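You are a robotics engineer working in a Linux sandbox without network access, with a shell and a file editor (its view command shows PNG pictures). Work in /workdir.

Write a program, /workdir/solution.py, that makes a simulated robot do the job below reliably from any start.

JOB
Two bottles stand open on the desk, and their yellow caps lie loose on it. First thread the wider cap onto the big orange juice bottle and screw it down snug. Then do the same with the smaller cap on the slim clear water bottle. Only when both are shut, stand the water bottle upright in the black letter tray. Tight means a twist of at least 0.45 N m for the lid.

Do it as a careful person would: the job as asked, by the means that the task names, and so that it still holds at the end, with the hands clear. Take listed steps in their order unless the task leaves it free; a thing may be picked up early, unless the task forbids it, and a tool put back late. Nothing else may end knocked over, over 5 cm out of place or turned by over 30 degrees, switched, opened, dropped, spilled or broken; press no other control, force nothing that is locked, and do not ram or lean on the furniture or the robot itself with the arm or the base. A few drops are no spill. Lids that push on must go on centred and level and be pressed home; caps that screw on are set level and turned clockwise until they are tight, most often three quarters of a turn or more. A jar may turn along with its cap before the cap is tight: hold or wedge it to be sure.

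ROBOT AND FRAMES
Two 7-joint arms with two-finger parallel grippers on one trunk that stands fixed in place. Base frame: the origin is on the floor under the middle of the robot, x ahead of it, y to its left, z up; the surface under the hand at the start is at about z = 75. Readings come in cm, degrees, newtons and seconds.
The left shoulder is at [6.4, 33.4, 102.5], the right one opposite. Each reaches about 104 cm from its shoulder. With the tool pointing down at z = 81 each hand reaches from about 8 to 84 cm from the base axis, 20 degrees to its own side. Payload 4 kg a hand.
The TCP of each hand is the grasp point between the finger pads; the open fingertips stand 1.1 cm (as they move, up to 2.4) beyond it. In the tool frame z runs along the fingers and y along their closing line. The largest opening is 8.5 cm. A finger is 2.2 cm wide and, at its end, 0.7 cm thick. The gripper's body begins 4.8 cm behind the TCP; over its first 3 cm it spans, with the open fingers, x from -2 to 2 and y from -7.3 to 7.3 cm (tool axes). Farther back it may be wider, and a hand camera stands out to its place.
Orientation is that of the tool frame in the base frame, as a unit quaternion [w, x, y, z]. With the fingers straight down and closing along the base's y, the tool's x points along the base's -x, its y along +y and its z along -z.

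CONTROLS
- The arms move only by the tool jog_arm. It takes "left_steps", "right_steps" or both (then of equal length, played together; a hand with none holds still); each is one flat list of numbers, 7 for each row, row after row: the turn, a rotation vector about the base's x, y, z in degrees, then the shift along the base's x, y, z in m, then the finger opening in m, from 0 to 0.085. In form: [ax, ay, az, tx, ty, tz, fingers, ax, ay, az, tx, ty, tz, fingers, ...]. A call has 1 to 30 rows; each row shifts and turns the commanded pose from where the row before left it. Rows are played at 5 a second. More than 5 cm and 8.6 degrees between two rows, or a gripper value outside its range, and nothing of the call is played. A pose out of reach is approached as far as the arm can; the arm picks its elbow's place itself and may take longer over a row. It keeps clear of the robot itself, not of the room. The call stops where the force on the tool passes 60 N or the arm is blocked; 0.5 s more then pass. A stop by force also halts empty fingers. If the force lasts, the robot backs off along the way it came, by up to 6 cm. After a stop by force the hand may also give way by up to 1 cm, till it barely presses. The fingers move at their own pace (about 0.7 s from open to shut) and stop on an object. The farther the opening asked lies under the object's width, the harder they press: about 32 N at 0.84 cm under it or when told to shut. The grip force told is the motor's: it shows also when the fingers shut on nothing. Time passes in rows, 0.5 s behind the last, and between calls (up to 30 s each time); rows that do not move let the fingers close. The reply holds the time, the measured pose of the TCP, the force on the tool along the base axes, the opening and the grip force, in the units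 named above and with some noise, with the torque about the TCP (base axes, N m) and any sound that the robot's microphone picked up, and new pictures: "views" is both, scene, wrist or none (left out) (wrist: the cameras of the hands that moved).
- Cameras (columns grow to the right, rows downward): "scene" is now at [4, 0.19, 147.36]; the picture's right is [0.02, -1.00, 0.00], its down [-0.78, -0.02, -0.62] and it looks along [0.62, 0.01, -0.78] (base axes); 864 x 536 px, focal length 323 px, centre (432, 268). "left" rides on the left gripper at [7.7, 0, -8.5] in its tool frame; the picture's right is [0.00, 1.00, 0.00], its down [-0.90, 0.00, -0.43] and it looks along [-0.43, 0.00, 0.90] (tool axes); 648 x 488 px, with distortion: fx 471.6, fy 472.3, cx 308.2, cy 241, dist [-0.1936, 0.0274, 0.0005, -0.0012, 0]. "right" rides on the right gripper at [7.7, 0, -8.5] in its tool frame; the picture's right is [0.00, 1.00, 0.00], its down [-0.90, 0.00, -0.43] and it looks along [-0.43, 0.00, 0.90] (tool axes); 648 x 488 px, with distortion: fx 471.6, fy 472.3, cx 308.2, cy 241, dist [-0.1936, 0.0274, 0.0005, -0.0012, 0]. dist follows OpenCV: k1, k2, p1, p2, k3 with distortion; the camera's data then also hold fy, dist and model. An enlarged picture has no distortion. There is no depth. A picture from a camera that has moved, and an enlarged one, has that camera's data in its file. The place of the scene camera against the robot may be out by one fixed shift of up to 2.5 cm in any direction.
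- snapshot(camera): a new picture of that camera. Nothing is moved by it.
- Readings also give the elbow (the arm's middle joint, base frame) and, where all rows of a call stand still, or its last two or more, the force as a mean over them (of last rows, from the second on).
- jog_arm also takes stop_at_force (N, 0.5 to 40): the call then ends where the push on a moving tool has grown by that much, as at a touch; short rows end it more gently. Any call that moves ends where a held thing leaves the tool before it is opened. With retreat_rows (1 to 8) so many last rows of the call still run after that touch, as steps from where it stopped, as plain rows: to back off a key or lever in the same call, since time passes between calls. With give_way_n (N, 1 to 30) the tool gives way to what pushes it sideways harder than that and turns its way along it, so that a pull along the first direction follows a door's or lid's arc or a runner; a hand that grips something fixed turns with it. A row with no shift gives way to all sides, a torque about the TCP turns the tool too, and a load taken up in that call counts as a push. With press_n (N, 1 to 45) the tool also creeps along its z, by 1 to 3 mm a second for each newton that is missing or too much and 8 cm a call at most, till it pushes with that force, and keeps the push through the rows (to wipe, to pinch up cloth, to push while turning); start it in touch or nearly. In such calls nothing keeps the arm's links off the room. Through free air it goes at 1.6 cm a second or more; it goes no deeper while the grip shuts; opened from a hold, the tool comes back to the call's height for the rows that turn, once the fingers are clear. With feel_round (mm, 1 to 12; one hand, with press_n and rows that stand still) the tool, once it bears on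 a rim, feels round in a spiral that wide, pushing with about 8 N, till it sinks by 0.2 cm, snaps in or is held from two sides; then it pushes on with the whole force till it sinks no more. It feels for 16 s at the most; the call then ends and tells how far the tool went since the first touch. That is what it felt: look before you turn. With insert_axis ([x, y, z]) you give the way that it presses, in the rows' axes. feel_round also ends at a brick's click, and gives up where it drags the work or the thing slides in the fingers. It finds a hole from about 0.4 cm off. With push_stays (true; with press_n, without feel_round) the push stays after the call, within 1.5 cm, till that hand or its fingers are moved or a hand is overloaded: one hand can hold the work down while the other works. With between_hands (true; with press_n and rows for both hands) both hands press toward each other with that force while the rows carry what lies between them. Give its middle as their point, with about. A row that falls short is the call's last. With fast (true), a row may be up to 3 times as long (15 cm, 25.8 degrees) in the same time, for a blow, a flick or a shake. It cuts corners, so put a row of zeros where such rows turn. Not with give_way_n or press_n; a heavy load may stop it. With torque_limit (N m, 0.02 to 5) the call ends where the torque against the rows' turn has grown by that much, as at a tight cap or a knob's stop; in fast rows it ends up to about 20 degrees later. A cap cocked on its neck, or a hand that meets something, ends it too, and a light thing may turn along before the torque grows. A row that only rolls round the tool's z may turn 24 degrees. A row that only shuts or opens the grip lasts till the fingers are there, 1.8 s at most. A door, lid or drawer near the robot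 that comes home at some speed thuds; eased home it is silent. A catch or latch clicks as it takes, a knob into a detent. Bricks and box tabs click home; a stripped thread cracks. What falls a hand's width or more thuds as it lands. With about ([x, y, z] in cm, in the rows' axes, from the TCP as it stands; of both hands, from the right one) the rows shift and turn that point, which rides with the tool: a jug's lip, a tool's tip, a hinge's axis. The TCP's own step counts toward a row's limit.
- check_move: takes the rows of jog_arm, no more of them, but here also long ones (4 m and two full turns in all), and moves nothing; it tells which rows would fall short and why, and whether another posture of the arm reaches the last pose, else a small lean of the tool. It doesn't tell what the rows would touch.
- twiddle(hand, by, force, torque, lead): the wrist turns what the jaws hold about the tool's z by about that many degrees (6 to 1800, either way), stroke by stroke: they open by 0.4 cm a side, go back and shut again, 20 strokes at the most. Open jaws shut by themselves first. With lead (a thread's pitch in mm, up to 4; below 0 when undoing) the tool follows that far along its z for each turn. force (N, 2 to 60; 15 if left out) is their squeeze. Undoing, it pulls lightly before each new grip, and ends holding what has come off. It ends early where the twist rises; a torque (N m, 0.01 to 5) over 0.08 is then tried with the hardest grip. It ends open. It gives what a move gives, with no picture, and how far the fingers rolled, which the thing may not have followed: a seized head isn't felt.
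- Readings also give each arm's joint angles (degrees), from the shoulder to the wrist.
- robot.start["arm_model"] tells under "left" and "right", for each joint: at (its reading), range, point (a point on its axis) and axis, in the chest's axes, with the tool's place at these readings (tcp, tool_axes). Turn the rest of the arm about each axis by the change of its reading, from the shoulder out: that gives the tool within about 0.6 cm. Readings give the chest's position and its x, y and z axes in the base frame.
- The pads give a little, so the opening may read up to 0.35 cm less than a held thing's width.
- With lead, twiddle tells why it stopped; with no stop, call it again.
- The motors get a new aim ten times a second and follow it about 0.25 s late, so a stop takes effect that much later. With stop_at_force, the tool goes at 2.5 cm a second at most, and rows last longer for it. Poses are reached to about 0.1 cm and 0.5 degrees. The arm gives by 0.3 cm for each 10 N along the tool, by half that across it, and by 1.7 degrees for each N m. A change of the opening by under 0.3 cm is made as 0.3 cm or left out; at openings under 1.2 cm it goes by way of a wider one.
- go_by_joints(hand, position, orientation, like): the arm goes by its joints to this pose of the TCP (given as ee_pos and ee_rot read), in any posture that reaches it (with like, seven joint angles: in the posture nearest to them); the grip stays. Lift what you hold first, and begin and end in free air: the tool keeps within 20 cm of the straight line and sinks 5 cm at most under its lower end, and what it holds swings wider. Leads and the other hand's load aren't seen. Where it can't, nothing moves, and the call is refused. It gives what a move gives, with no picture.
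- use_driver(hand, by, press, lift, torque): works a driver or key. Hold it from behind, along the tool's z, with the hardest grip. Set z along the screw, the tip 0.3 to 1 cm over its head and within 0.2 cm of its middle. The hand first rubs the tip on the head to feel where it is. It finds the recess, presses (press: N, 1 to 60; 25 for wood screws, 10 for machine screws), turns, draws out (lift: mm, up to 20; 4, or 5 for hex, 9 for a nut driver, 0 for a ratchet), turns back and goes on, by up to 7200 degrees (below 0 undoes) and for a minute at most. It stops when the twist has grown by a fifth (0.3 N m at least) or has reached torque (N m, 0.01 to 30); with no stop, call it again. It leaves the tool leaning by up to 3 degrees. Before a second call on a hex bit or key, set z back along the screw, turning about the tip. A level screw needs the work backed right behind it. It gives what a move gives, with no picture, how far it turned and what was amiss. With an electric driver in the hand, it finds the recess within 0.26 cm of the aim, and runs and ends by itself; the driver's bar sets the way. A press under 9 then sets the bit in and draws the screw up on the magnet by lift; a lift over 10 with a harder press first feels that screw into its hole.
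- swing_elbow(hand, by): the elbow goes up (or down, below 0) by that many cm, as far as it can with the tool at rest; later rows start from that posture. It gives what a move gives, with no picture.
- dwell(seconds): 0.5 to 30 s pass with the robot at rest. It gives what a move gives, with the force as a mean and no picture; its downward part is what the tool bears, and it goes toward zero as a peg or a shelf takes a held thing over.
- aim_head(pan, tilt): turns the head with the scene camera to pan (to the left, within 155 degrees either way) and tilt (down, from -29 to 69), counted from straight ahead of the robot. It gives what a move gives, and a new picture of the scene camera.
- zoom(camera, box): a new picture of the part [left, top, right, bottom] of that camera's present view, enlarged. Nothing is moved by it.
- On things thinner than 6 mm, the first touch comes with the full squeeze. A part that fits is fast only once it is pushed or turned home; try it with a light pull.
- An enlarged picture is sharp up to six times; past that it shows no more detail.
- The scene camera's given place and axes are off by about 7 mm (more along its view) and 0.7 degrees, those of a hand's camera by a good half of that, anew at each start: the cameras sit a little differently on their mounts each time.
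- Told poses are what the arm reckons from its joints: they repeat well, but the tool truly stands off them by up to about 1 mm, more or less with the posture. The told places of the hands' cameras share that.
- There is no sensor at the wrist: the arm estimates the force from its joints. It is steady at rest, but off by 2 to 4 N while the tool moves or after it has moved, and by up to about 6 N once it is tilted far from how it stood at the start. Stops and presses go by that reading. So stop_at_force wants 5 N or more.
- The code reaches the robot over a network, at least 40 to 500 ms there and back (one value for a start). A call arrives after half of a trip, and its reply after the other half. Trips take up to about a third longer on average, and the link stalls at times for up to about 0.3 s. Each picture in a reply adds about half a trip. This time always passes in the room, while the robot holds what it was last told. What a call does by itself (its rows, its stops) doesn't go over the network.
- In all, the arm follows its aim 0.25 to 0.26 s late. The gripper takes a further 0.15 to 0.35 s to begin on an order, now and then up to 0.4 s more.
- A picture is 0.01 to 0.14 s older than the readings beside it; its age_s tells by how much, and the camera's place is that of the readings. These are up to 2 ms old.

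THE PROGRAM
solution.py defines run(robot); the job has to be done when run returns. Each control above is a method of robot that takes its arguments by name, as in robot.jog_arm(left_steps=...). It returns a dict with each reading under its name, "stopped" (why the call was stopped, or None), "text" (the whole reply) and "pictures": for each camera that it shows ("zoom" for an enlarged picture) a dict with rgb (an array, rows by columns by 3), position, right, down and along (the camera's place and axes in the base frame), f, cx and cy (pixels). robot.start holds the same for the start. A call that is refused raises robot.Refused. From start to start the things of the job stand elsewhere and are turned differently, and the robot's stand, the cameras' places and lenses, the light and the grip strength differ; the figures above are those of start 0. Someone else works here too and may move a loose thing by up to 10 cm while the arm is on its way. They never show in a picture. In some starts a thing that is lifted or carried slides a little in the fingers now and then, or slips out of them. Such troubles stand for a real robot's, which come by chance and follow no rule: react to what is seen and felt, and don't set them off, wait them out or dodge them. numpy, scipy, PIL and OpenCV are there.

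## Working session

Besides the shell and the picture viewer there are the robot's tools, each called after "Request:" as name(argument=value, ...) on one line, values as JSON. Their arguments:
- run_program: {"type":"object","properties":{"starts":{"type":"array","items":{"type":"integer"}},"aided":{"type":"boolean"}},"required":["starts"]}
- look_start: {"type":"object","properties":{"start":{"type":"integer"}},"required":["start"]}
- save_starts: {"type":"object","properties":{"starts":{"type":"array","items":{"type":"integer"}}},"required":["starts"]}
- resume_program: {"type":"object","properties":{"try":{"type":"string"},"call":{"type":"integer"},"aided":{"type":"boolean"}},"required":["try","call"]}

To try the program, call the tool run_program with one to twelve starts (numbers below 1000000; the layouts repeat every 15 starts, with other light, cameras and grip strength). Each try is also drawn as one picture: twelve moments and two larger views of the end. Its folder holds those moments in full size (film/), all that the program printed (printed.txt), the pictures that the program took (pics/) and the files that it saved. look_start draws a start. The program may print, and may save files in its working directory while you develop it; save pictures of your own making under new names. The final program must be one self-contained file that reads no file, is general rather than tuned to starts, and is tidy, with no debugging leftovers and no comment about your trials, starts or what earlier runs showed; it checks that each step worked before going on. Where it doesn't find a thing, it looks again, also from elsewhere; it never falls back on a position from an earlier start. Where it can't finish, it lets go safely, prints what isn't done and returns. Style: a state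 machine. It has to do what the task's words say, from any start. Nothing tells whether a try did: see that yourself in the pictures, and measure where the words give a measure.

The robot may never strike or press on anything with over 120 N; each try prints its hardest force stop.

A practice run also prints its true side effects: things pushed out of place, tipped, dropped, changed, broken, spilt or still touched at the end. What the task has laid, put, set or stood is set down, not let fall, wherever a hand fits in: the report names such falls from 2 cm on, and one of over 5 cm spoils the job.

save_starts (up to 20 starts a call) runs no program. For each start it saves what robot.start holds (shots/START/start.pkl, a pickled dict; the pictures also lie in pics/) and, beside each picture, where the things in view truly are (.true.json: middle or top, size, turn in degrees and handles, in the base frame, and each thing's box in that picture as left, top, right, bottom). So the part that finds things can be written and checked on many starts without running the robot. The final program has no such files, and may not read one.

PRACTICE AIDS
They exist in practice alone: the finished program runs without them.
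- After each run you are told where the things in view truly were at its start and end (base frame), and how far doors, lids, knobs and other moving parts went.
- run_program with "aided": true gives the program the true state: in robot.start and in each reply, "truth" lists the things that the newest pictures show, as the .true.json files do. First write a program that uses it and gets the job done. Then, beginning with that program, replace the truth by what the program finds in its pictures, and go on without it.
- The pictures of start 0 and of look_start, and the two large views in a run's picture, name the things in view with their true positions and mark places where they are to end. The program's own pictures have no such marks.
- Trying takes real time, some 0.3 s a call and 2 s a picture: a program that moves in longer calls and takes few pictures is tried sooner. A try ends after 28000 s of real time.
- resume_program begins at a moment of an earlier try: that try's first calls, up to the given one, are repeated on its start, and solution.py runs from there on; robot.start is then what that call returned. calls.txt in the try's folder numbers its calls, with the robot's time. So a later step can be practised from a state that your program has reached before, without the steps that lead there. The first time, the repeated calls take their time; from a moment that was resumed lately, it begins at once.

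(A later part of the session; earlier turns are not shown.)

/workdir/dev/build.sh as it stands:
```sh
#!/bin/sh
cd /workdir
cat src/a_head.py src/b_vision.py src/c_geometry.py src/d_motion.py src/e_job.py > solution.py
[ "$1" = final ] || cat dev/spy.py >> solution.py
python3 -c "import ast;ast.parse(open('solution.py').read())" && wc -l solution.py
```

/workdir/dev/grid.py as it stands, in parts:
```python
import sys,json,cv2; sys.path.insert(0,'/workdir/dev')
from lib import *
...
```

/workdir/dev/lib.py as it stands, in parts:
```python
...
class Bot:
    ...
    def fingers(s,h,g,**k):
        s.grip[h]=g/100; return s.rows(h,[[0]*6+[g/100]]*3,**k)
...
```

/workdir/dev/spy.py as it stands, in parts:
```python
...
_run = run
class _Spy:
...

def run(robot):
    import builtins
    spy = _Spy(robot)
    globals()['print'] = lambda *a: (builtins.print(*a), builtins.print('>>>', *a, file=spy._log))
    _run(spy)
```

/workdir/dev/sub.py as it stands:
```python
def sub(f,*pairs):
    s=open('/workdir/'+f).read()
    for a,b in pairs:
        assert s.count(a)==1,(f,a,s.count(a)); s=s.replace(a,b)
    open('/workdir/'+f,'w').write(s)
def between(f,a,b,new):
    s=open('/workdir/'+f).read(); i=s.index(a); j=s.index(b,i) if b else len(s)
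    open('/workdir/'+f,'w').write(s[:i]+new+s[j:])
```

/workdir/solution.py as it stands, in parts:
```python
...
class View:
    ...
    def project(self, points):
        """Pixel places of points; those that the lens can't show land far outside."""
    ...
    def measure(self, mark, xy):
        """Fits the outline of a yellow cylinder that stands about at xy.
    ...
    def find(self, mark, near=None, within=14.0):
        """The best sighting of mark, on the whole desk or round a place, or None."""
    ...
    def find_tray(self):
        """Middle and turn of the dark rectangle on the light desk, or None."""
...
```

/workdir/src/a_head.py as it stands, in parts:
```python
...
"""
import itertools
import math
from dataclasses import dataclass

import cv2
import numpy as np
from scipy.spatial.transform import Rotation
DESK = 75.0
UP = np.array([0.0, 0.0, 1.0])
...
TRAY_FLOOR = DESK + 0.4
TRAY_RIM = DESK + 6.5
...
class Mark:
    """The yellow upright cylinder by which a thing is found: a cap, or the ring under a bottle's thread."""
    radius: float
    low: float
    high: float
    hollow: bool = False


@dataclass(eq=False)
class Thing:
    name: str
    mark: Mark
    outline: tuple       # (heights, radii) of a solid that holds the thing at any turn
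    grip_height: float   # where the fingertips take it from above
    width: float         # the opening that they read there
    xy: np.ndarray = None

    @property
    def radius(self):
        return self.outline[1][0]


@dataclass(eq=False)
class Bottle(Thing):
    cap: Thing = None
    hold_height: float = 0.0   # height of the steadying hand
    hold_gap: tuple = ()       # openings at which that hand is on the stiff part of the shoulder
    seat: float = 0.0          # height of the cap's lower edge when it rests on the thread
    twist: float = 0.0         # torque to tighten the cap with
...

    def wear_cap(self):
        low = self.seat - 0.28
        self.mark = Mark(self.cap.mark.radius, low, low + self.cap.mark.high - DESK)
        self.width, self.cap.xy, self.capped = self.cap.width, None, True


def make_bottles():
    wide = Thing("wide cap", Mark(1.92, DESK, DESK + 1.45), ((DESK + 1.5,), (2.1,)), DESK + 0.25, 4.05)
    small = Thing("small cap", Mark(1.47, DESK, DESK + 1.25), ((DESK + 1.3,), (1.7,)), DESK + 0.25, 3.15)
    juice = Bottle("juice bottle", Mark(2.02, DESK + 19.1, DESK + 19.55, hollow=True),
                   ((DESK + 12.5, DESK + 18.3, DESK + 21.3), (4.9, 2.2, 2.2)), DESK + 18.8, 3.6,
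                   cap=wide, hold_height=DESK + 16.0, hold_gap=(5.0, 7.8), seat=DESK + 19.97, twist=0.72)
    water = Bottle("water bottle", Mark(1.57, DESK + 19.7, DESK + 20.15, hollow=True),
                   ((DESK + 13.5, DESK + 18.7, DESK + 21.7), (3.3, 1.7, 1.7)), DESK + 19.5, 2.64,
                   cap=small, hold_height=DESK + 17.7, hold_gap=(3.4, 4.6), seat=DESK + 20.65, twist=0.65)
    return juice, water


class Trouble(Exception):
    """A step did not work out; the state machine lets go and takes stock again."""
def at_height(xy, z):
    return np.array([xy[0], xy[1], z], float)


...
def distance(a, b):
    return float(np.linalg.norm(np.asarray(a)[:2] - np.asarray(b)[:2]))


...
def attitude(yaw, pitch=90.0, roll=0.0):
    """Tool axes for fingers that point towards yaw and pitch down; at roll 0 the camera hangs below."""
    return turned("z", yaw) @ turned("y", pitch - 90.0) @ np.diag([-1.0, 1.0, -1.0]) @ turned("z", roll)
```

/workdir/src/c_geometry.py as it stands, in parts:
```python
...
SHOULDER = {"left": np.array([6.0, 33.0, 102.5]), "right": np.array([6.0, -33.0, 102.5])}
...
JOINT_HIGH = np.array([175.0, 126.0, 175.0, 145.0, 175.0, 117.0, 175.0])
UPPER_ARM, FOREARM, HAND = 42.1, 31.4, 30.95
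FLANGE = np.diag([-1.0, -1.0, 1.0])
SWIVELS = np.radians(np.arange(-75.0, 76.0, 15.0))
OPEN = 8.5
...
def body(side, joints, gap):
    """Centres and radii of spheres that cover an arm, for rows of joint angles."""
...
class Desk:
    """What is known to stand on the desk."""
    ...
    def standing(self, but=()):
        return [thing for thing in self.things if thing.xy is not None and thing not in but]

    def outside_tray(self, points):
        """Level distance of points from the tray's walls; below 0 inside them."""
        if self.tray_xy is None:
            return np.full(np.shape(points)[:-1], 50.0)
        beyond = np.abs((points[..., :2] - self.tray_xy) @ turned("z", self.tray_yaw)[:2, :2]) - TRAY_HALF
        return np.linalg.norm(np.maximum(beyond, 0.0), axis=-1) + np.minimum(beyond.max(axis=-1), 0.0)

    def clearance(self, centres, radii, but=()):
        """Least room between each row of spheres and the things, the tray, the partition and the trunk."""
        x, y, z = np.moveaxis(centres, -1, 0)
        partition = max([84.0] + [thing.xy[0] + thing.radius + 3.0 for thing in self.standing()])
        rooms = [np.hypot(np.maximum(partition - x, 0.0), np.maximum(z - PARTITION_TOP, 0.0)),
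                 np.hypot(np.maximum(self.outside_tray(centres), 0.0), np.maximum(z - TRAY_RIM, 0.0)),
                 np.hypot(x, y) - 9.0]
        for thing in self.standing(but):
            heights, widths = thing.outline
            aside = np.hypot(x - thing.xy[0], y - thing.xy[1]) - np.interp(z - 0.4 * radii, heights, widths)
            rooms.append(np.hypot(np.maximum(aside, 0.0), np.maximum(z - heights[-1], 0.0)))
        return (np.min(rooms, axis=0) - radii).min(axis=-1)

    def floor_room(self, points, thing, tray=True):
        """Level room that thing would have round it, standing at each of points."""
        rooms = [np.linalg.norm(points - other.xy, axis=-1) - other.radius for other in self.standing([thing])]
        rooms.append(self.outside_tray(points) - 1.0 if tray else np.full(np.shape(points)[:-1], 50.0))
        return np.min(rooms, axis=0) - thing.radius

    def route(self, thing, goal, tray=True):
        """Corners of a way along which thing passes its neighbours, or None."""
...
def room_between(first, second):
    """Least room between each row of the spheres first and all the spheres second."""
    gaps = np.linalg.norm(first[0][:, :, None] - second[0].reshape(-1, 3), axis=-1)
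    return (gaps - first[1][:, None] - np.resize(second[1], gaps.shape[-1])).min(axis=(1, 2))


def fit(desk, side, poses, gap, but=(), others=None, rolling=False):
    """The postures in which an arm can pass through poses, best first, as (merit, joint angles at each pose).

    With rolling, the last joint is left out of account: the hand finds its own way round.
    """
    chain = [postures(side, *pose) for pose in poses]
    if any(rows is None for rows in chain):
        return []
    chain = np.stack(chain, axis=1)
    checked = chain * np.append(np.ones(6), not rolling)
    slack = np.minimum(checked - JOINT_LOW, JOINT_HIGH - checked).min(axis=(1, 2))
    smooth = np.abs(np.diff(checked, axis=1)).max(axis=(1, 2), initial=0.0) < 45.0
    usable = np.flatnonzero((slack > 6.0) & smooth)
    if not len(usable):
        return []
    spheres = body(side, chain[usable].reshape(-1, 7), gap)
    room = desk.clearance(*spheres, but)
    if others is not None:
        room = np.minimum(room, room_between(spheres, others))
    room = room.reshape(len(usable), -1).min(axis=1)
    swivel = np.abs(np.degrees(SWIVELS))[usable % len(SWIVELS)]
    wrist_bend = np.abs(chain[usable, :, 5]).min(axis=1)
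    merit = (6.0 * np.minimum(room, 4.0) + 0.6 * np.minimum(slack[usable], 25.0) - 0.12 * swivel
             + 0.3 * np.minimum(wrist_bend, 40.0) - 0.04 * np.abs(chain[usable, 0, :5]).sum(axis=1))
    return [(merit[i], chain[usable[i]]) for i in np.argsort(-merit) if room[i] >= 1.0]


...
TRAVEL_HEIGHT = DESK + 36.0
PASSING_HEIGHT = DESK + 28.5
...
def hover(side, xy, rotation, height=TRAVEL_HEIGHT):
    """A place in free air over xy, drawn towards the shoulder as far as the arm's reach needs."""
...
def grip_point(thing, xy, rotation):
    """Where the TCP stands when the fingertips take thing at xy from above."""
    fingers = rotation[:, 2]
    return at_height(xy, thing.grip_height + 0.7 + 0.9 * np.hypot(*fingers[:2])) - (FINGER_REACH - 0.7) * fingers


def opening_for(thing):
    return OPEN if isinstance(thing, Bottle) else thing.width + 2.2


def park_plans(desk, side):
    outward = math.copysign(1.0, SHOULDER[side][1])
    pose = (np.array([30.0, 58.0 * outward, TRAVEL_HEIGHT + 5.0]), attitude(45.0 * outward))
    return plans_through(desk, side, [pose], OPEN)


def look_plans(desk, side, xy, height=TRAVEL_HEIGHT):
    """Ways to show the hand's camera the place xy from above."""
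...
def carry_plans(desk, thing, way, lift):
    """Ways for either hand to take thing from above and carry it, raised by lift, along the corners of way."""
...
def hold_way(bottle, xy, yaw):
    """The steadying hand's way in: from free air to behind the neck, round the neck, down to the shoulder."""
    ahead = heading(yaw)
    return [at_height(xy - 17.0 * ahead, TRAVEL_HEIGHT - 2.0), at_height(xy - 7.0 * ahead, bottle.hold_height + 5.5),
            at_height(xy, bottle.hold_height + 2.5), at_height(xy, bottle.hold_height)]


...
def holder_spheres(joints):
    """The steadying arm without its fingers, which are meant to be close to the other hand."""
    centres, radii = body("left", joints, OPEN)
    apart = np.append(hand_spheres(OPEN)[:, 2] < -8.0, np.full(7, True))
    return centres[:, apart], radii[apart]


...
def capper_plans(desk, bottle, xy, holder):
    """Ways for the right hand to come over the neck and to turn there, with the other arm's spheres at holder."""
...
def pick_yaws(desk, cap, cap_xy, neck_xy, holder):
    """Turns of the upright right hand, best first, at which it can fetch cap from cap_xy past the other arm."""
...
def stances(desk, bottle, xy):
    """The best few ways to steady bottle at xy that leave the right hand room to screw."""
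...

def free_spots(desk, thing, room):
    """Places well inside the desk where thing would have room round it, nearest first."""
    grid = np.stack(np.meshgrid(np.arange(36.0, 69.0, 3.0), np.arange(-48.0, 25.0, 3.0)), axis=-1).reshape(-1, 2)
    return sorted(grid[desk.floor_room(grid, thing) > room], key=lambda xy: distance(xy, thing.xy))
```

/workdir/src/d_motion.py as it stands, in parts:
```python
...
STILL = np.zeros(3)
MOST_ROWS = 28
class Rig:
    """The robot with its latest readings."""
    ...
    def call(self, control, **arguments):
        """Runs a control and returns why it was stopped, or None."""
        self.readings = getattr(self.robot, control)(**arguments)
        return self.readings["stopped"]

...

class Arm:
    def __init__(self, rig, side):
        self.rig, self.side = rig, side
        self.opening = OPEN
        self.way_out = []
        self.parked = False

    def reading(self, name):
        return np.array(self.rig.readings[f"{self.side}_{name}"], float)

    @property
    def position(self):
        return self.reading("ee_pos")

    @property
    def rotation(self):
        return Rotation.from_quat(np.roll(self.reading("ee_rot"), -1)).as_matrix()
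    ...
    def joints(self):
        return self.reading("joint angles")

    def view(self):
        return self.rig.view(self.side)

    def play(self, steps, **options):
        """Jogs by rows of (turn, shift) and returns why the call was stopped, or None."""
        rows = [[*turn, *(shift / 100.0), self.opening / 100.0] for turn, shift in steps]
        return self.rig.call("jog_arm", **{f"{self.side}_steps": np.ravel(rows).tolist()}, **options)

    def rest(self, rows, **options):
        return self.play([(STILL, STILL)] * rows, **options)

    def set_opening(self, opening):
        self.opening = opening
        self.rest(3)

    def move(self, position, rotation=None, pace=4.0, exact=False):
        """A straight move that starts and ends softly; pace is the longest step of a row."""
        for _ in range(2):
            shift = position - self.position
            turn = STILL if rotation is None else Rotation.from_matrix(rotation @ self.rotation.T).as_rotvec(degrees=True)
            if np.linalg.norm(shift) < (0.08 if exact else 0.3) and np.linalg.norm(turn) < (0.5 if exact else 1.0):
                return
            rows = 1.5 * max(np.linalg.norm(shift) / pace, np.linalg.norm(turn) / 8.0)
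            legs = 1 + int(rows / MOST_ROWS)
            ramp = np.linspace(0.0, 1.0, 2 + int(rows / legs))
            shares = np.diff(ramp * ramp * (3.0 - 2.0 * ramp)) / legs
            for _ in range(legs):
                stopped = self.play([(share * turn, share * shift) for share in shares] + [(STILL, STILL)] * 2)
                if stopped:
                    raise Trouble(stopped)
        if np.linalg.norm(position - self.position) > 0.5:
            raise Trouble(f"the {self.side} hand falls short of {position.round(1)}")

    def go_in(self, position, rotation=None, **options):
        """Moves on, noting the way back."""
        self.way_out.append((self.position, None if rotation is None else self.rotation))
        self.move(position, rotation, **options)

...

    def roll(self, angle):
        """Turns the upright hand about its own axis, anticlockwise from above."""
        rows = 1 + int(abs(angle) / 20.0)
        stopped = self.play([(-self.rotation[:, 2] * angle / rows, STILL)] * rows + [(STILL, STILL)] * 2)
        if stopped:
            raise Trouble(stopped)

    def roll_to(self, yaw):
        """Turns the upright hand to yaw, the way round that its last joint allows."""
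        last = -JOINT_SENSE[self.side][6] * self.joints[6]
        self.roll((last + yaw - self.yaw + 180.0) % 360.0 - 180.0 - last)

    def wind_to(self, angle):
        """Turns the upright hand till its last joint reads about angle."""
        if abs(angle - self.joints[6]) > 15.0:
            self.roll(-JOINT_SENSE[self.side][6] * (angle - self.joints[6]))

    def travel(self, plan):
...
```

```bash
cd /workdir && cp -r src src_v1 && python3 - <<'E'
import sys; sys.path.insert(0,'dev')
from sub import *
sub('src/a_head.py',
("import itertools\nimport math\nfrom dataclasses import dataclass\n","import itertools\nimport math\nfrom collections import Counter\nfrom dataclasses import dataclass, replace\nfrom functools import partial\n"),
("""    hollow: bool = False

""","""    hollow: bool = False

    def standing_on(self, height):
        return replace(self, low=height, high=height + self.high - self.low)

"""),
("""    def wear_cap(self):
        low = self.seat - 0.28
        self.mark = Mark(self.cap.mark.radius, low, low + self.cap.mark.high - DESK)
        self.width, self.cap.xy, self.capped = self.cap.width, None, True
""","""    @property
    def capped_mark(self):
        return self.cap.mark.standing_on(self.seat - 0.28)

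    def wear_cap(self):
        self.mark, self.width, self.cap.xy, self.capped = self.capped_mark, self.cap.width, None, True
"""),
("twist=0.72","twist=0.75"))
sub('src/c_geometry.py',
('"""Least room between each row of spheres and the things, the tray, the partition and the trunk."""','"""Least room between each row of spheres and the things, the tray and the partition."""'),
("""np.maximum(z - TRAY_RIM, 0.0)),
                 np.hypot(x, y) - 9.0]""","""np.maximum(z - TRAY_RIM, 0.0))]"""),
("""    room = desk.clearance(*spheres, but)
""","""    to_trunk = (np.linalg.norm(spheres[0][..., :2], axis=-1) - TRUNK - spheres[1]).min(axis=-1)
    room = np.minimum(desk.clearance(*spheres, but), to_trunk)
"""),
("UPPER_ARM, FOREARM, HAND = 42.1, 31.4, 30.95\n","TRUNK, UPPER_ARM, FOREARM, HAND = 9.0, 42.1, 31.4, 30.95\n"),
("""def free_spots(desk, thing, room):
""","""def free_spots(desk, thing, room):
"""))
between('src/d_motion.py',"class Arm:","    def reading(self, name):",'''class Arm:
    def __init__(self, rig, side):
        self.rig, self.side = rig, side
        self.opening = OPEN
        self.load = None       # the thing that it carries
        self.way_out = []      # steps that undo what it is in the middle of, last first
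        self.parked = False

''')
between('src/d_motion.py',"    def view(self):\n        return self.rig.view(self.side)","    def play(",'''    @property
    def twist(self):
        return self.reading("wrist_torque")[2]

    def holds(self, thing):
        return self.opening == 0.0 and abs(self.gap - thing.width) < 0.45

    def view(self):
        return self.rig.view(self.side)

''')
sub('src/d_motion.py',
("def move(self, position, rotation=None, pace=4.0, exact=False):","def move(self, position, rotation=None, pace=4.0, exact=False, slack=0.5):"),
("self.position) > 0.5:","self.position) > slack:"),
("""        self.opening = opening
        self.rest(3)
""","""        self.opening, self.load = opening, None
        self.rest(3)
"""))
between('src/d_motion.py',"    def go_in(","    def roll(self",'''    def go_in(self, position, rotation=None, pace=2.5, exact=False):
        """Moves on, noting the way back."""
        self.way_out.append(partial(self.move, self.position, pace=pace, slack=2.0))
        self.move(position, rotation, pace, exact)

    def back_out(self):
        """Goes back the way it came and then up into free air."""
        while self.way_out:
            self.way_out.pop()()
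        if self.position[2] < PASSING_HEIGHT - 1.0:
            self.move(at_height(self.position, PASSING_HEIGHT), slack=2.0)
        if self.position[2] < TRAVEL_HEIGHT - 3.0:
            self.move(hover(self.side, self.position, self.rotation), slack=8.0)

    def lower(self, height, force=7.0):
        """Goes down slowly to height at most; True if it met something on the way."""
        depth = self.position[2] - height
        rows = min(MOST_ROWS, 1 + int(abs(depth) / 0.25))
        return bool(self.play([(STILL, -depth / rows * UP)] * rows + [(STILL, STILL)] * 2, stop_at_force=force))

''')
E
cat > src/e_job.py <<'E'
# ---------------------------------------------------------------- the job

CAP_GRIP = 2.47     # height of the TCP over the lower edge of a cap that it holds
TIGHT = 0.45
MOST_SETBACKS = 5   # for each state
SWEEP = ((40.0, -30.0), (68.0, -30.0), (68.0, 0.0), (40.0, 0.0),
         (40.0, 30.0), (68.0, 30.0), (40.0, -52.0), (68.0, -52.0))


class Job:
    """The state machine: each state is a method that returns the next one, or None at the end."""

    def __init__(self, robot):
        self.rig = Rig(robot)
        self.arms = {side: Arm(self.rig, side) for side in SHOULDER}
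        self.left, self.right = self.arms["left"], self.arms["right"]
        self.juice, self.water = make_bottles()
        self.desk = Desk([self.juice, self.water, self.juice.cap, self.water.cap])
        self.bottle = self.juice      # the one in work
        self.stance = []              # ways for the left hand to steady it
        self.juice_home = None        # where the juice belongs while it stands elsewhere
        self.unloaded_force = None    # what the left hand read before it bore down
        self.cap_as_taken = None      # how the cap looked in the fingers when they shut on it
        self.idle_twist = 0.0         # what the right hand reads while a cap turns freely

    def run(self):
        state, setbacks = self.survey, Counter()
        while state is not None:
            try:
                state = state()
            except (Trouble, self.rig.robot.Refused) as trouble:
                print(f"{state.__name__}: {trouble}")
                setbacks[state.__name__] += 1
                state = self.recover if max(setbacks.values()) < MOST_SETBACKS else self.give_up

    # -- getting about

    def launch(self, plans):
        """Takes an arm to the start of the best of plans that it has a clear swing to."""
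        for last_try in (False, True):
            for plan in sorted(plans[:40], key=self.effort):
                arm = self.arms[plan.side]
                other = self.right if arm is self.left else self.left
                swing = body(arm.side, np.linspace(arm.joints, plan.joints[0], 16)[1:], OPEN)
                room = self.desk.clearance(*swing)
                if (room.min() > min(2.5, room[-1] - 0.1)
                        and room_between(swing, body(other.side, other.joints, OPEN)).min() > 0.0):
                    try:
                        arm.travel(plan)
                    except self.rig.robot.Refused:
                        continue
                    return arm, plan
            if plans and not last_try:
                arm = self.arms[plans[0].side]
                arm.move(hover(arm.side, arm.position, arm.rotation, TRAVEL_HEIGHT + 10.0), slack=10.0)
        raise Trouble("no clear way for the arm")

    def effort(self, plan):
        return 0.04 * np.abs(plan.joints[0] - self.arms[plan.side].joints).sum() - plan.merit

    def park(self, *arms):
        for arm in arms:
            if not arm.parked:
                self.launch(park_plans(self.desk, arm.side))
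                arm.parked = True

    def start(self, plans):
        """Clears the other arm away, then launches one of plans."""
        if not plans:
            raise Trouble("out of reach")
        side = plans[0].side
        self.park(*[arm for arm in self.arms.values() if arm.side != side])
        return self.launch([plan for plan in plans if plan.side == side])

    # -- looking

    def sought(self):
        return [self.juice, self.water] + [bottle.cap for bottle in (self.juice, self.water) if not bottle.capped]

    def locate_tray(self):
        """Finds the tray with the head's camera, turning the head if it has to; returns the last view."""
        for pan in (None, 25.0, -25.0, 0.0):
            if pan is not None:
                self.rig.call("aim_head", pan=pan, tilt=52.0)
            view = self.rig.view("scene")
            tray = view.find_tray()
            if tray:
                self.desk.tray_xy, self.desk.tray_yaw = tray
                break
        return view

    def scan(self):
        """Rough places of the tray and of all things, from the head's camera."""
        whole = self.locate_tray()
        tiles = []
        for x, y in itertools.product((36.0, 66.0), (-35.0, -3.0, 29.0)):
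            column, row = whole.project(np.array([[x, y, DESK + 10.0]]))[0]
            half = np.array([1.0, 0.62]) * (150.0 if x < 50.0 else 115.0)
            middle = np.clip([column, row], half, np.array([whole.width, whole.height]) - half)
            tiles.append(self.rig.view("scene", np.concatenate([middle - half, middle + half])))
        for thing in self.sought():
            sightings = [sighting for sighting in (tile.find(thing.mark) for tile in tiles) if sighting]
            if sightings:
                thing.xy = max(sightings, key=lambda sighting: sighting.support).xy

    def look_at(self, xy, unsure, height=TRAVEL_HEIGHT):
        """Looks down at xy with a hand's camera and strikes what it shows well off the list unsure."""
        sides = ("right", "left") if xy[1] < 18.0 else ("left", "right")
        arm, _ = self.start(look_plans(self.desk, sides[0], xy, height) or look_plans(self.desk, sides[1], xy, height))
        view = arm.view()
        bottle = self.bottle
        if not bottle.capped and bottle.xy is xy and view.find(bottle.capped_mark, near=xy, within=4.0):
            bottle.wear_cap()
            unsure[:] = [thing for thing in unsure if thing is not bottle.cap]
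        for thing in list(unsure):
            sighting = view.find(thing.mark)
            if sighting:
                thing.xy = sighting.xy
                if distance(view.origin, thing.xy) < 20.0 or distance(xy, thing.xy) < 4.0:
                    unsure.remove(thing)

    def sight(self, view, thing, tolerance):
        """Where view shows thing, which has to be about where it was."""
        sighting = view.find(thing.mark, near=thing.xy)
        if sighting is None:
            raise Trouble(f"the {thing.name} isn't to be seen")
        if distance(sighting.xy, thing.xy) > tolerance:
            thing.xy = sighting.xy
            raise Trouble(f"the {thing.name} has moved")
        return sighting.xy

    def pinpoint(self, thing, tolerance):
        """Measures thing from over it, from two opposite sides, so that the camera's own errors cancel."""
        hand = self.right
        for _ in range(2):
            if np.linalg.norm(hand.position - at_height(thing.xy, PASSING_HEIGHT)) > 1.0:
                hand.move(at_height(thing.xy, PASSING_HEIGHT), attitude(hand.yaw))
            if abs(hand.joints[6]) < 30.0:
                hand.wind_to(math.copysign(70.0, hand.joints[6]))
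            first = self.sight(hand.view(), thing, tolerance)
            hand.roll(math.copysign(180.0, -hand.joints[6]))
            second = self.sight(hand.view(), thing, tolerance)
            if distance(first, second) > 2.5:
                raise Trouble(f"the {thing.name} has moved")
            thing.xy = (first + second) / 2.0
            if distance(thing.xy, hand.position) < 1.5:
                return

    def cap_in_hand(self):
        """The line from the camera to where the held cap seems to be, in tool axes, and the cap's seeming size."""
        hand, cap = self.right, self.bottle.cap
        view, mark = hand.view(), cap.mark.standing_on(hand.position[2] - CAP_GRIP)
        sighting = view.measure(mark, hand.position[:2])
        if not hand.holds(cap) or sighting.support < 0.4:
            raise Trouble(f"the {cap.name} doesn't sit well in the fingers")
        return (at_height(sighting.xy, (mark.low + mark.high) / 2.0) - view.origin) @ hand.rotation, sighting.radius

    def slide_of_cap(self):
        """How far the cap has slid in the fingers since they took it."""
        (line_then, size_then), (line, size) = self.cap_as_taken, self.cap_in_hand()
        if np.linalg.norm(line - line_then) < 0.1:
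            return STILL
        return self.right.rotation @ (line * size_then / size - line_then)

    # -- handling

    def grasp(self, arm, thing, point):
        """Comes down on thing from a little over point and shuts the fingers."""
        arm.move(at_height(point, arm.position[2]), exact=True)
        if arm.lower(point[2], force=9.0) and arm.position[2] > point[2] + 0.3:
            raise Trouble(f"the fingers met something over the {thing.name}")
        arm.set_opening(0.0)
        if not arm.holds(thing):
            raise Trouble(f"the fingers missed the {thing.name}")

    def take(self, arm, thing, point):
        self.grasp(arm, thing, point)
        arm.load, arm.way_out = thing, [partial(self.set_down, arm, thing, point[2], leeway=math.inf)]

    def set_down(self, arm, thing, height, leeway=2.0):
        """Lowers thing till it stands, which it should do with the TCP at about height, and lets go of it."""
        if arm.position[2] > height + 10.0:
            arm.move(at_height(arm.position, height + 4.0), pace=2.0)
        arm.lower(height - 1.0)
        if arm.position[2] > height + leeway:
            raise Trouble(f"something is under the {thing.name}")
        arm.way_out = []
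        arm.set_opening(opening_for(thing))

    def carry(self, thing, goal, lift, floor=DESK):
        """Takes thing from above and sets it down at goal."""
        way = self.desk.route(thing, goal, tray=floor == DESK)
        arm, plan = self.start(carry_plans(self.desk, thing, way, lift) if way else [])
        rotation = plan.pose[1]
        arm.set_opening(opening_for(thing))
        point = grip_point(thing, thing.xy, rotation)
        arm.move(at_height(point, PASSING_HEIGHT))
        if isinstance(thing, Bottle) or rotation[2, 2] < -0.99:
            thing.xy = self.sight(arm.view(), thing, 2.0)
        for gap in (7.0, 3.0):
            point = grip_point(thing, thing.xy, rotation)
            arm.move(point + gap * UP)
            if gap > 5.0:
                thing.xy = self.sight(arm.view(), thing, 2.0)
        self.take(arm, thing, point)
        arm.move(point + min(lift, 3.0) * UP, pace=1.0)
        for corner in [thing.xy] + way[1:]:
            arm.go_in(grip_point(thing, corner, rotation) + lift * UP, pace=1.8)
        arm.way_out.append(partial(arm.move, arm.position, pace=1.0))
        self.set_down(arm, thing, point[2] + floor - DESK)
        thing.xy = goal
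        arm.back_out()

    def move_aside(self, bottle):
        """Stands bottle at a free place where both hands can work on it."""
        for spot in free_spots(self.desk, bottle, 7.0):
            if (distance(spot, bottle.xy) < 4.0 or distance(spot, SHOULDER["right"]) > 60.0
                    or not (bottle.tight or stances(self.desk, bottle, spot))):
                continue
            way = self.desk.route(bottle, spot)
            if way and carry_plans(self.desk, bottle, way, 1.2):
                if bottle is self.juice and self.juice_home is None:
                    self.juice_home = bottle.xy
                self.carry(bottle, spot, 1.2)
                return
        raise Trouble(f"no place to work on the {bottle.name}")

    def bear_down(self, force):
        """The steadying hand presses its bottle onto the desk, which then helps to stop it from turning."""
        self.unloaded_force = self.left.reading("wrist_force")[2]
        self.left.rest(12, press_n=float(self.unloaded_force + force), insert_axis=[0, 0, -1], push_stays=True)

    def take_new_grip(self):
        """Opens round the cap on the neck, winds the wrist back and takes the cap again."""
        bottle, hand = self.bottle, self.right
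        hand.set_opening(bottle.cap.width + 1.2)
        hand.wind_to(130.0)
        hand.move(at_height(bottle.xy, bottle.seat + CAP_GRIP - 0.1), attitude(hand.yaw), exact=True)
        hand.set_opening(0.0)
        if not hand.holds(bottle.cap):
            raise Trouble(f"the fingers missed the {bottle.cap.name}")

    def free_hands(self):
        """Puts back what the hands carry, lets go of what they hold and takes them up into free air."""
        for arm in (self.right, self.left):
            if arm.load is not None and arm.gap < arm.load.width - 1.0:
                arm.load, arm.way_out = None, []
            if arm is self.left and self.unloaded_force is not None:
                force, self.unloaded_force = max(self.unloaded_force, 1.0), None
                arm.rest(12, press_n=float(force), insert_axis=[0, 0, -1])
            if arm.load is None and arm.opening < arm.gap + 1.0:
                arm.set_opening(OPEN if arm.way_out else min(arm.gap + 2.2, OPEN))
            arm.back_out()
            if arm.opening < OPEN:
                arm.set_opening(OPEN)

    def ways_to_cap(self, cap_xy, holder_joints):
        return pick_yaws(self.desk, self.bottle.cap, cap_xy, self.bottle.xy, holder_spheres(holder_joints))

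    def in_tray(self):
        return self.water.xy is not None and self.desk.outside_tray(self.water.xy) < -self.water.radius

    # -- states

    def survey(self):
        """Finds all things: roughly from the head, then each from close by."""
        self.park(self.left, self.right)
        self.scan()
        unsure, sweep = self.sought(), list(SWEEP)
        while unsure:
            placed = [thing for thing in unsure if thing.xy is not None]
            if placed:
                thing = min(placed, key=lambda other: other.xy[1])
                expected = thing.xy
                self.look_at(expected, unsure)
                if thing in unsure and thing.xy is expected:
                    thing.xy = None
            elif sweep:
                self.look_at(np.array(sweep.pop(0)), unsure, TRAVEL_HEIGHT + 10.0)
            else:
                raise Trouble(f"the {unsure[0].name} isn't to be found")
        return self.choose

    def choose(self):
        """Picks the next piece of work."""
        if self.water.tight:
            if self.juice_home is not None and self.desk.floor_room(self.juice_home, self.juice) > 0.0:
                return self.put_back
            return self.finish if self.in_tray() else self.stow
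        self.bottle = bottle = self.water if self.juice.tight else self.juice
        self.stance = stances(self.desk, bottle, bottle.xy)
        if not self.stance:
            return self.bring_near
        if bottle.capped:
            return self.steady
        with_cap = [plan for plan in self.stance[:5] if len(self.ways_to_cap(bottle.cap.xy, plan.joints[-1])) >= 4]
        if not with_cap:
            return self.lay_out_cap
        self.stance = with_cap
        return self.steady

    def bring_near(self):
        self.move_aside(self.bottle)
        return self.choose

    def lay_out_cap(self):
        """Lays the cap where the upright right hand can take it, or else clears the nearest bottle away from it."""
        cap = self.bottle.cap
        spots = (spot for spot in free_spots(self.desk, cap, 9.0)[:40]
                 if len(self.ways_to_cap(spot, self.stance[0].joints[-1])) >= 14)
        for spot in itertools.islice(spots, 4):
            way = self.desk.route(cap, spot)
            for lift in (2.5, PASSING_HEIGHT - DESK - CAP_GRIP) if way else ():
                if carry_plans(self.desk, cap, way, lift):
                    self.carry(cap, spot, lift)
                    return self.choose
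        nearest = min(self.juice, self.water, key=lambda bottle: distance(bottle.xy, cap.xy))
        if distance(nearest.xy, cap.xy) > 20.0:
            raise Trouble(f"the {cap.name} can't be reached")
        self.move_aside(nearest)
        return self.choose

    def steady(self):
        """The left hand takes the bottle by its shoulder, guided by the right hand's camera."""
        bottle, holder, hand = self.bottle, self.left, self.right
        self.start(capper_plans(self.desk, bottle, bottle.xy, holder_spheres(self.stance[0].joints[-1])))
        bottle.xy = self.sight(hand.view(), bottle, 2.5)
        self.pinpoint(bottle, 2.0)
        capper = body("right", hand.joints, OPEN)
        _, plan = self.launch([plan for plan in self.stance
                               if room_between(holder_spheres(plan.joints[-1]), capper)[0] > 1.0])
        for point in hold_way(bottle, bottle.xy, plan.yaw)[1:]:
            holder.go_in(point, plan.pose[1], exact=point[2] == bottle.hold_height)
            self.sight(hand.view(), bottle, 1.2)
        holder.set_opening(bottle.hold_gap[1])
        if holder.gap > bottle.hold_gap[1] + 0.2:
            raise Trouble(f"the hand is too low on the {bottle.name}")
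        holder.set_opening(0.0)
        if holder.gap < bottle.hold_gap[0]:
            raise Trouble(f"the hand missed the {bottle.name}")
        self.bear_down(14.0 if bottle is self.juice else 20.0)
        self.pinpoint(bottle, 2.0)
        return self.return_to_cap if bottle.capped else self.fetch_cap

    def fetch_cap(self):
        cap, hand = self.bottle.cap, self.right
        hand.set_opening(opening_for(cap))
        self.pinpoint(cap, 14.0)
        yaws = self.ways_to_cap(cap.xy, self.left.joints)
        if not yaws:
            raise Trouble(f"the {cap.name} can't be reached")
        rotation = attitude(yaws[0])
        point = grip_point(cap, cap.xy, rotation)
        hand.roll_to(yaws[0])
        hand.move(at_height(point, PASSING_HEIGHT), rotation)
        hand.move(point + 6.0 * UP, rotation)
        self.sight(hand.view(), cap, 1.2)
        hand.move(point + 3.0 * UP, rotation, exact=True)
        self.take(hand, cap, point)
        self.cap_as_taken = self.cap_in_hand()
        hand.move(at_height(point, PASSING_HEIGHT), pace=3.0)
        return self.seat_cap

    def seat_cap(self):
        """Sets the cap level on the neck and, if it lands on the rim, feels it into place."""
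        bottle, hand = self.bottle, self.right
        hand.go_in(at_height(bottle.xy, PASSING_HEIGHT), pace=3.0)
        hand.way_out.append(partial(hand.roll_to, hand.yaw))
        hand.wind_to(130.0)
        slide = self.slide_of_cap()
        seated = at_height(bottle.xy, bottle.seat + CAP_GRIP) - slide
        hand.go_in(seated + 2.0 * UP, attitude(hand.yaw), pace=1.5, exact=True)
        hand.lower(seated[2] - 0.8)
        if hand.position[2] > seated[2] - 0.7:
            hand.rest(6, press_n=8)
        if hand.position[2] > seated[2] + 0.3:
            hand.rest(10, press_n=10, feel_round=5)
        if not (hand.holds(bottle.cap) and -0.7 < hand.position[2] - seated[2] < 0.35):
            raise Trouble(f"the {bottle.cap.name} doesn't sit on the neck")
        hand.load, hand.way_out = None, []
        bottle.wear_cap()
        if slide.any():
            self.take_new_grip()
        return self.screw_down

    def return_to_cap(self):
        """Takes up a cap again that was left on its neck."""
        bottle, hand = self.bottle, self.right
        hand.set_opening(opening_for(bottle.cap))
        hand.wind_to(130.0)
        self.grasp(hand, bottle.cap, at_height(bottle.xy, bottle.seat + CAP_GRIP - 0.1))
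        return self.screw_down

    def screw_down(self):
        """Turns the cap clockwise under a light push till it begins to bite."""
        hand = self.right
        twists = [hand.twist]
        for _ in range(12):
            if hand.joints[6] < -105.0:
                self.take_new_grip()
            stopped = hand.play([(-8.0 * UP, STILL)] * 7, press_n=8, torque_limit=0.3)
            self.idle_twist = float(np.median(twists))
            if stopped or hand.twist > self.idle_twist + 0.35:
                return self.tighten
            twists.append(hand.twist)
        raise Trouble(f"the {self.bottle.cap.name} doesn't catch the thread")

    def tighten(self):
        """Turns on by a few degrees at a time till two readings show the twist that is wanted."""
        bottle, hand = self.bottle, self.right
        if hand.joints[6] < -135.0:
            self.take_new_grip()
        twists = [0.0, 0.0]
        while len(twists) < 14 and sorted(twists)[-2] < bottle.twist:
            hand.play([(-1.0 * UP, STILL)] * 3)
            twists.append(hand.twist - self.idle_twist)
        twist = sorted(twists)[-2]
        if twist < TIGHT + 0.03:
            raise Trouble(f"the {bottle.cap.name} doesn't get tight")
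        print(f"The {bottle.cap.name} is on the {bottle.name}, tightened with {twist:.2f} N m.")
        bottle.tight = True
        return self.let_go

    def let_go(self):
        self.free_hands()
        return self.choose

    def put_back(self):
        self.carry(self.juice, self.juice_home, 1.2)
        self.juice_home = None
        return self.choose

    def stow(self):
        """Stands the water bottle in the middle of the tray; the survey then shows whether it stands there."""
        self.park(self.left, self.right)
        self.locate_tray()
        if self.desk.tray_xy is None:
            raise Trouble("the tray isn't to be found")
        self.carry(self.water, self.desk.tray_xy, TRAY_RIM + 2.0 - DESK, TRAY_FLOOR)
        return self.survey

    def finish(self):
        self.park(self.left, self.right)
        print("Both bottles are shut, and the water bottle stands in the tray.")

    def recover(self):
        self.free_hands()
        return self.survey

    def give_up(self):
        for step in (self.free_hands, self.free_hands, partial(self.park, self.left, self.right)):
            try:
                step()
            except (Trouble, self.rig.robot.Refused) as trouble:
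                print(f"give_up: {trouble}")
        undone = [f"the {bottle.name} isn't shut tight" for bottle in (self.juice, self.water) if not bottle.tight]
        if not self.in_tray():
            undone.append("the water bottle doesn't stand in the tray")
        if self.juice_home is not None:
            undone.append("the juice bottle isn't back in its place")
        print("Not done: " + ("; ".join(undone) or "the last check") + ".")


def run(robot):
    Job(robot).run()
E
python3 - <<'E'
import sys; sys.path.insert(0,'/workdir/dev')
from sub import *
between('dev/spy.py',"def run(robot):",None,'''def run(robot):
    import builtins, functools
    spy = _Spy(robot)
    globals()['print'] = lambda *a: (builtins.print(*a), builtins.print('>>>', *a, file=spy._log))
    def wrap(name):
        f = getattr(Job, name)
        @functools.wraps(f)
        def g(self):
            print(f"[{self.rig.readings['clock']:.0f} s] {name}", *[t.xy.round(1) for t in self.desk.standing()] if name == 'choose' else [])
            return f(self)
        setattr(Job, name, g)
    names = list(vars(Job)); [wrap(n) for n in names[names.index('survey'):] if callable(getattr(Job, n)) and not n.startswith('_')]
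    f0 = Job.slide_of_cap
    def sl(self):
        s = f0(self)
        if s.any(): print('SLIDE', s.round(2))
        return s
    Job.slide_of_cap = sl
    _run(spy)
''')
E
dev/build.sh; python3 -m pyflakes solution.py 2>/dev/null | head
```

```text
1240 solution.py
```

```bash
cd /workdir && python3 - <<'E'
import sys; sys.path.insert(0,'dev')
from sub import *
sub('src/e_job.py',
("""            if arm.load is None and arm.opening < arm.gap + 1.0:
                arm.set_opening(OPEN if arm.way_out else min(arm.gap + 2.2, OPEN))
""","""            if arm.load is None and (arm.way_out or arm.opening == 0.0):
                arm.set_opening(OPEN if arm.way_out else min(arm.gap + 2.2, OPEN))
"""),
("""        arm.lower(height - 1.0)
        if arm.position[2] > height + leeway:
""","""        arm.lower(height - 1.0)
        if arm.position[2] > height + 0.4:
            arm.lower(height - 1.0)
        if arm.position[2] > height + leeway:
"""),
("""        if not bottle.capped and bottle.xy is xy and view.find(bottle.capped_mark, near=xy, within=4.0):
""","""        if (not bottle.capped and bottle.xy is xy and not view.find(bottle.mark, near=xy)
                and view.find(bottle.capped_mark, near=xy, within=4.0)):
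"""),
("""        point = grip_point(thing, thing.xy, rotation)
        arm.move(at_height(point, PASSING_HEIGHT))
        if isinstance(thing, Bottle) or rotation[2, 2] < -0.99:
            thing.xy = self.sight(arm.view(), thing, 2.0)
        for gap in (7.0, 3.0):
            point = grip_point(thing, thing.xy, rotation)
            arm.move(point + gap * UP)
            if gap > 5.0:
                thing.xy = self.sight(arm.view(), thing, 2.0)
        self.take(arm, thing, point)
""","""        arm.move(at_height(grip_point(thing, thing.xy, rotation), PASSING_HEIGHT))
        for height, tolerance in ((7.0, 2.0), (3.5, 1.0)):
            arm.move(grip_point(thing, thing.xy, rotation) + height * UP)
            thing.xy = self.sight(arm.view(), thing, tolerance)
        point = grip_point(thing, thing.xy, rotation)
        self.take(arm, thing, point)
"""))
E
dev/build.sh
```

```text
1239 solution.py
```

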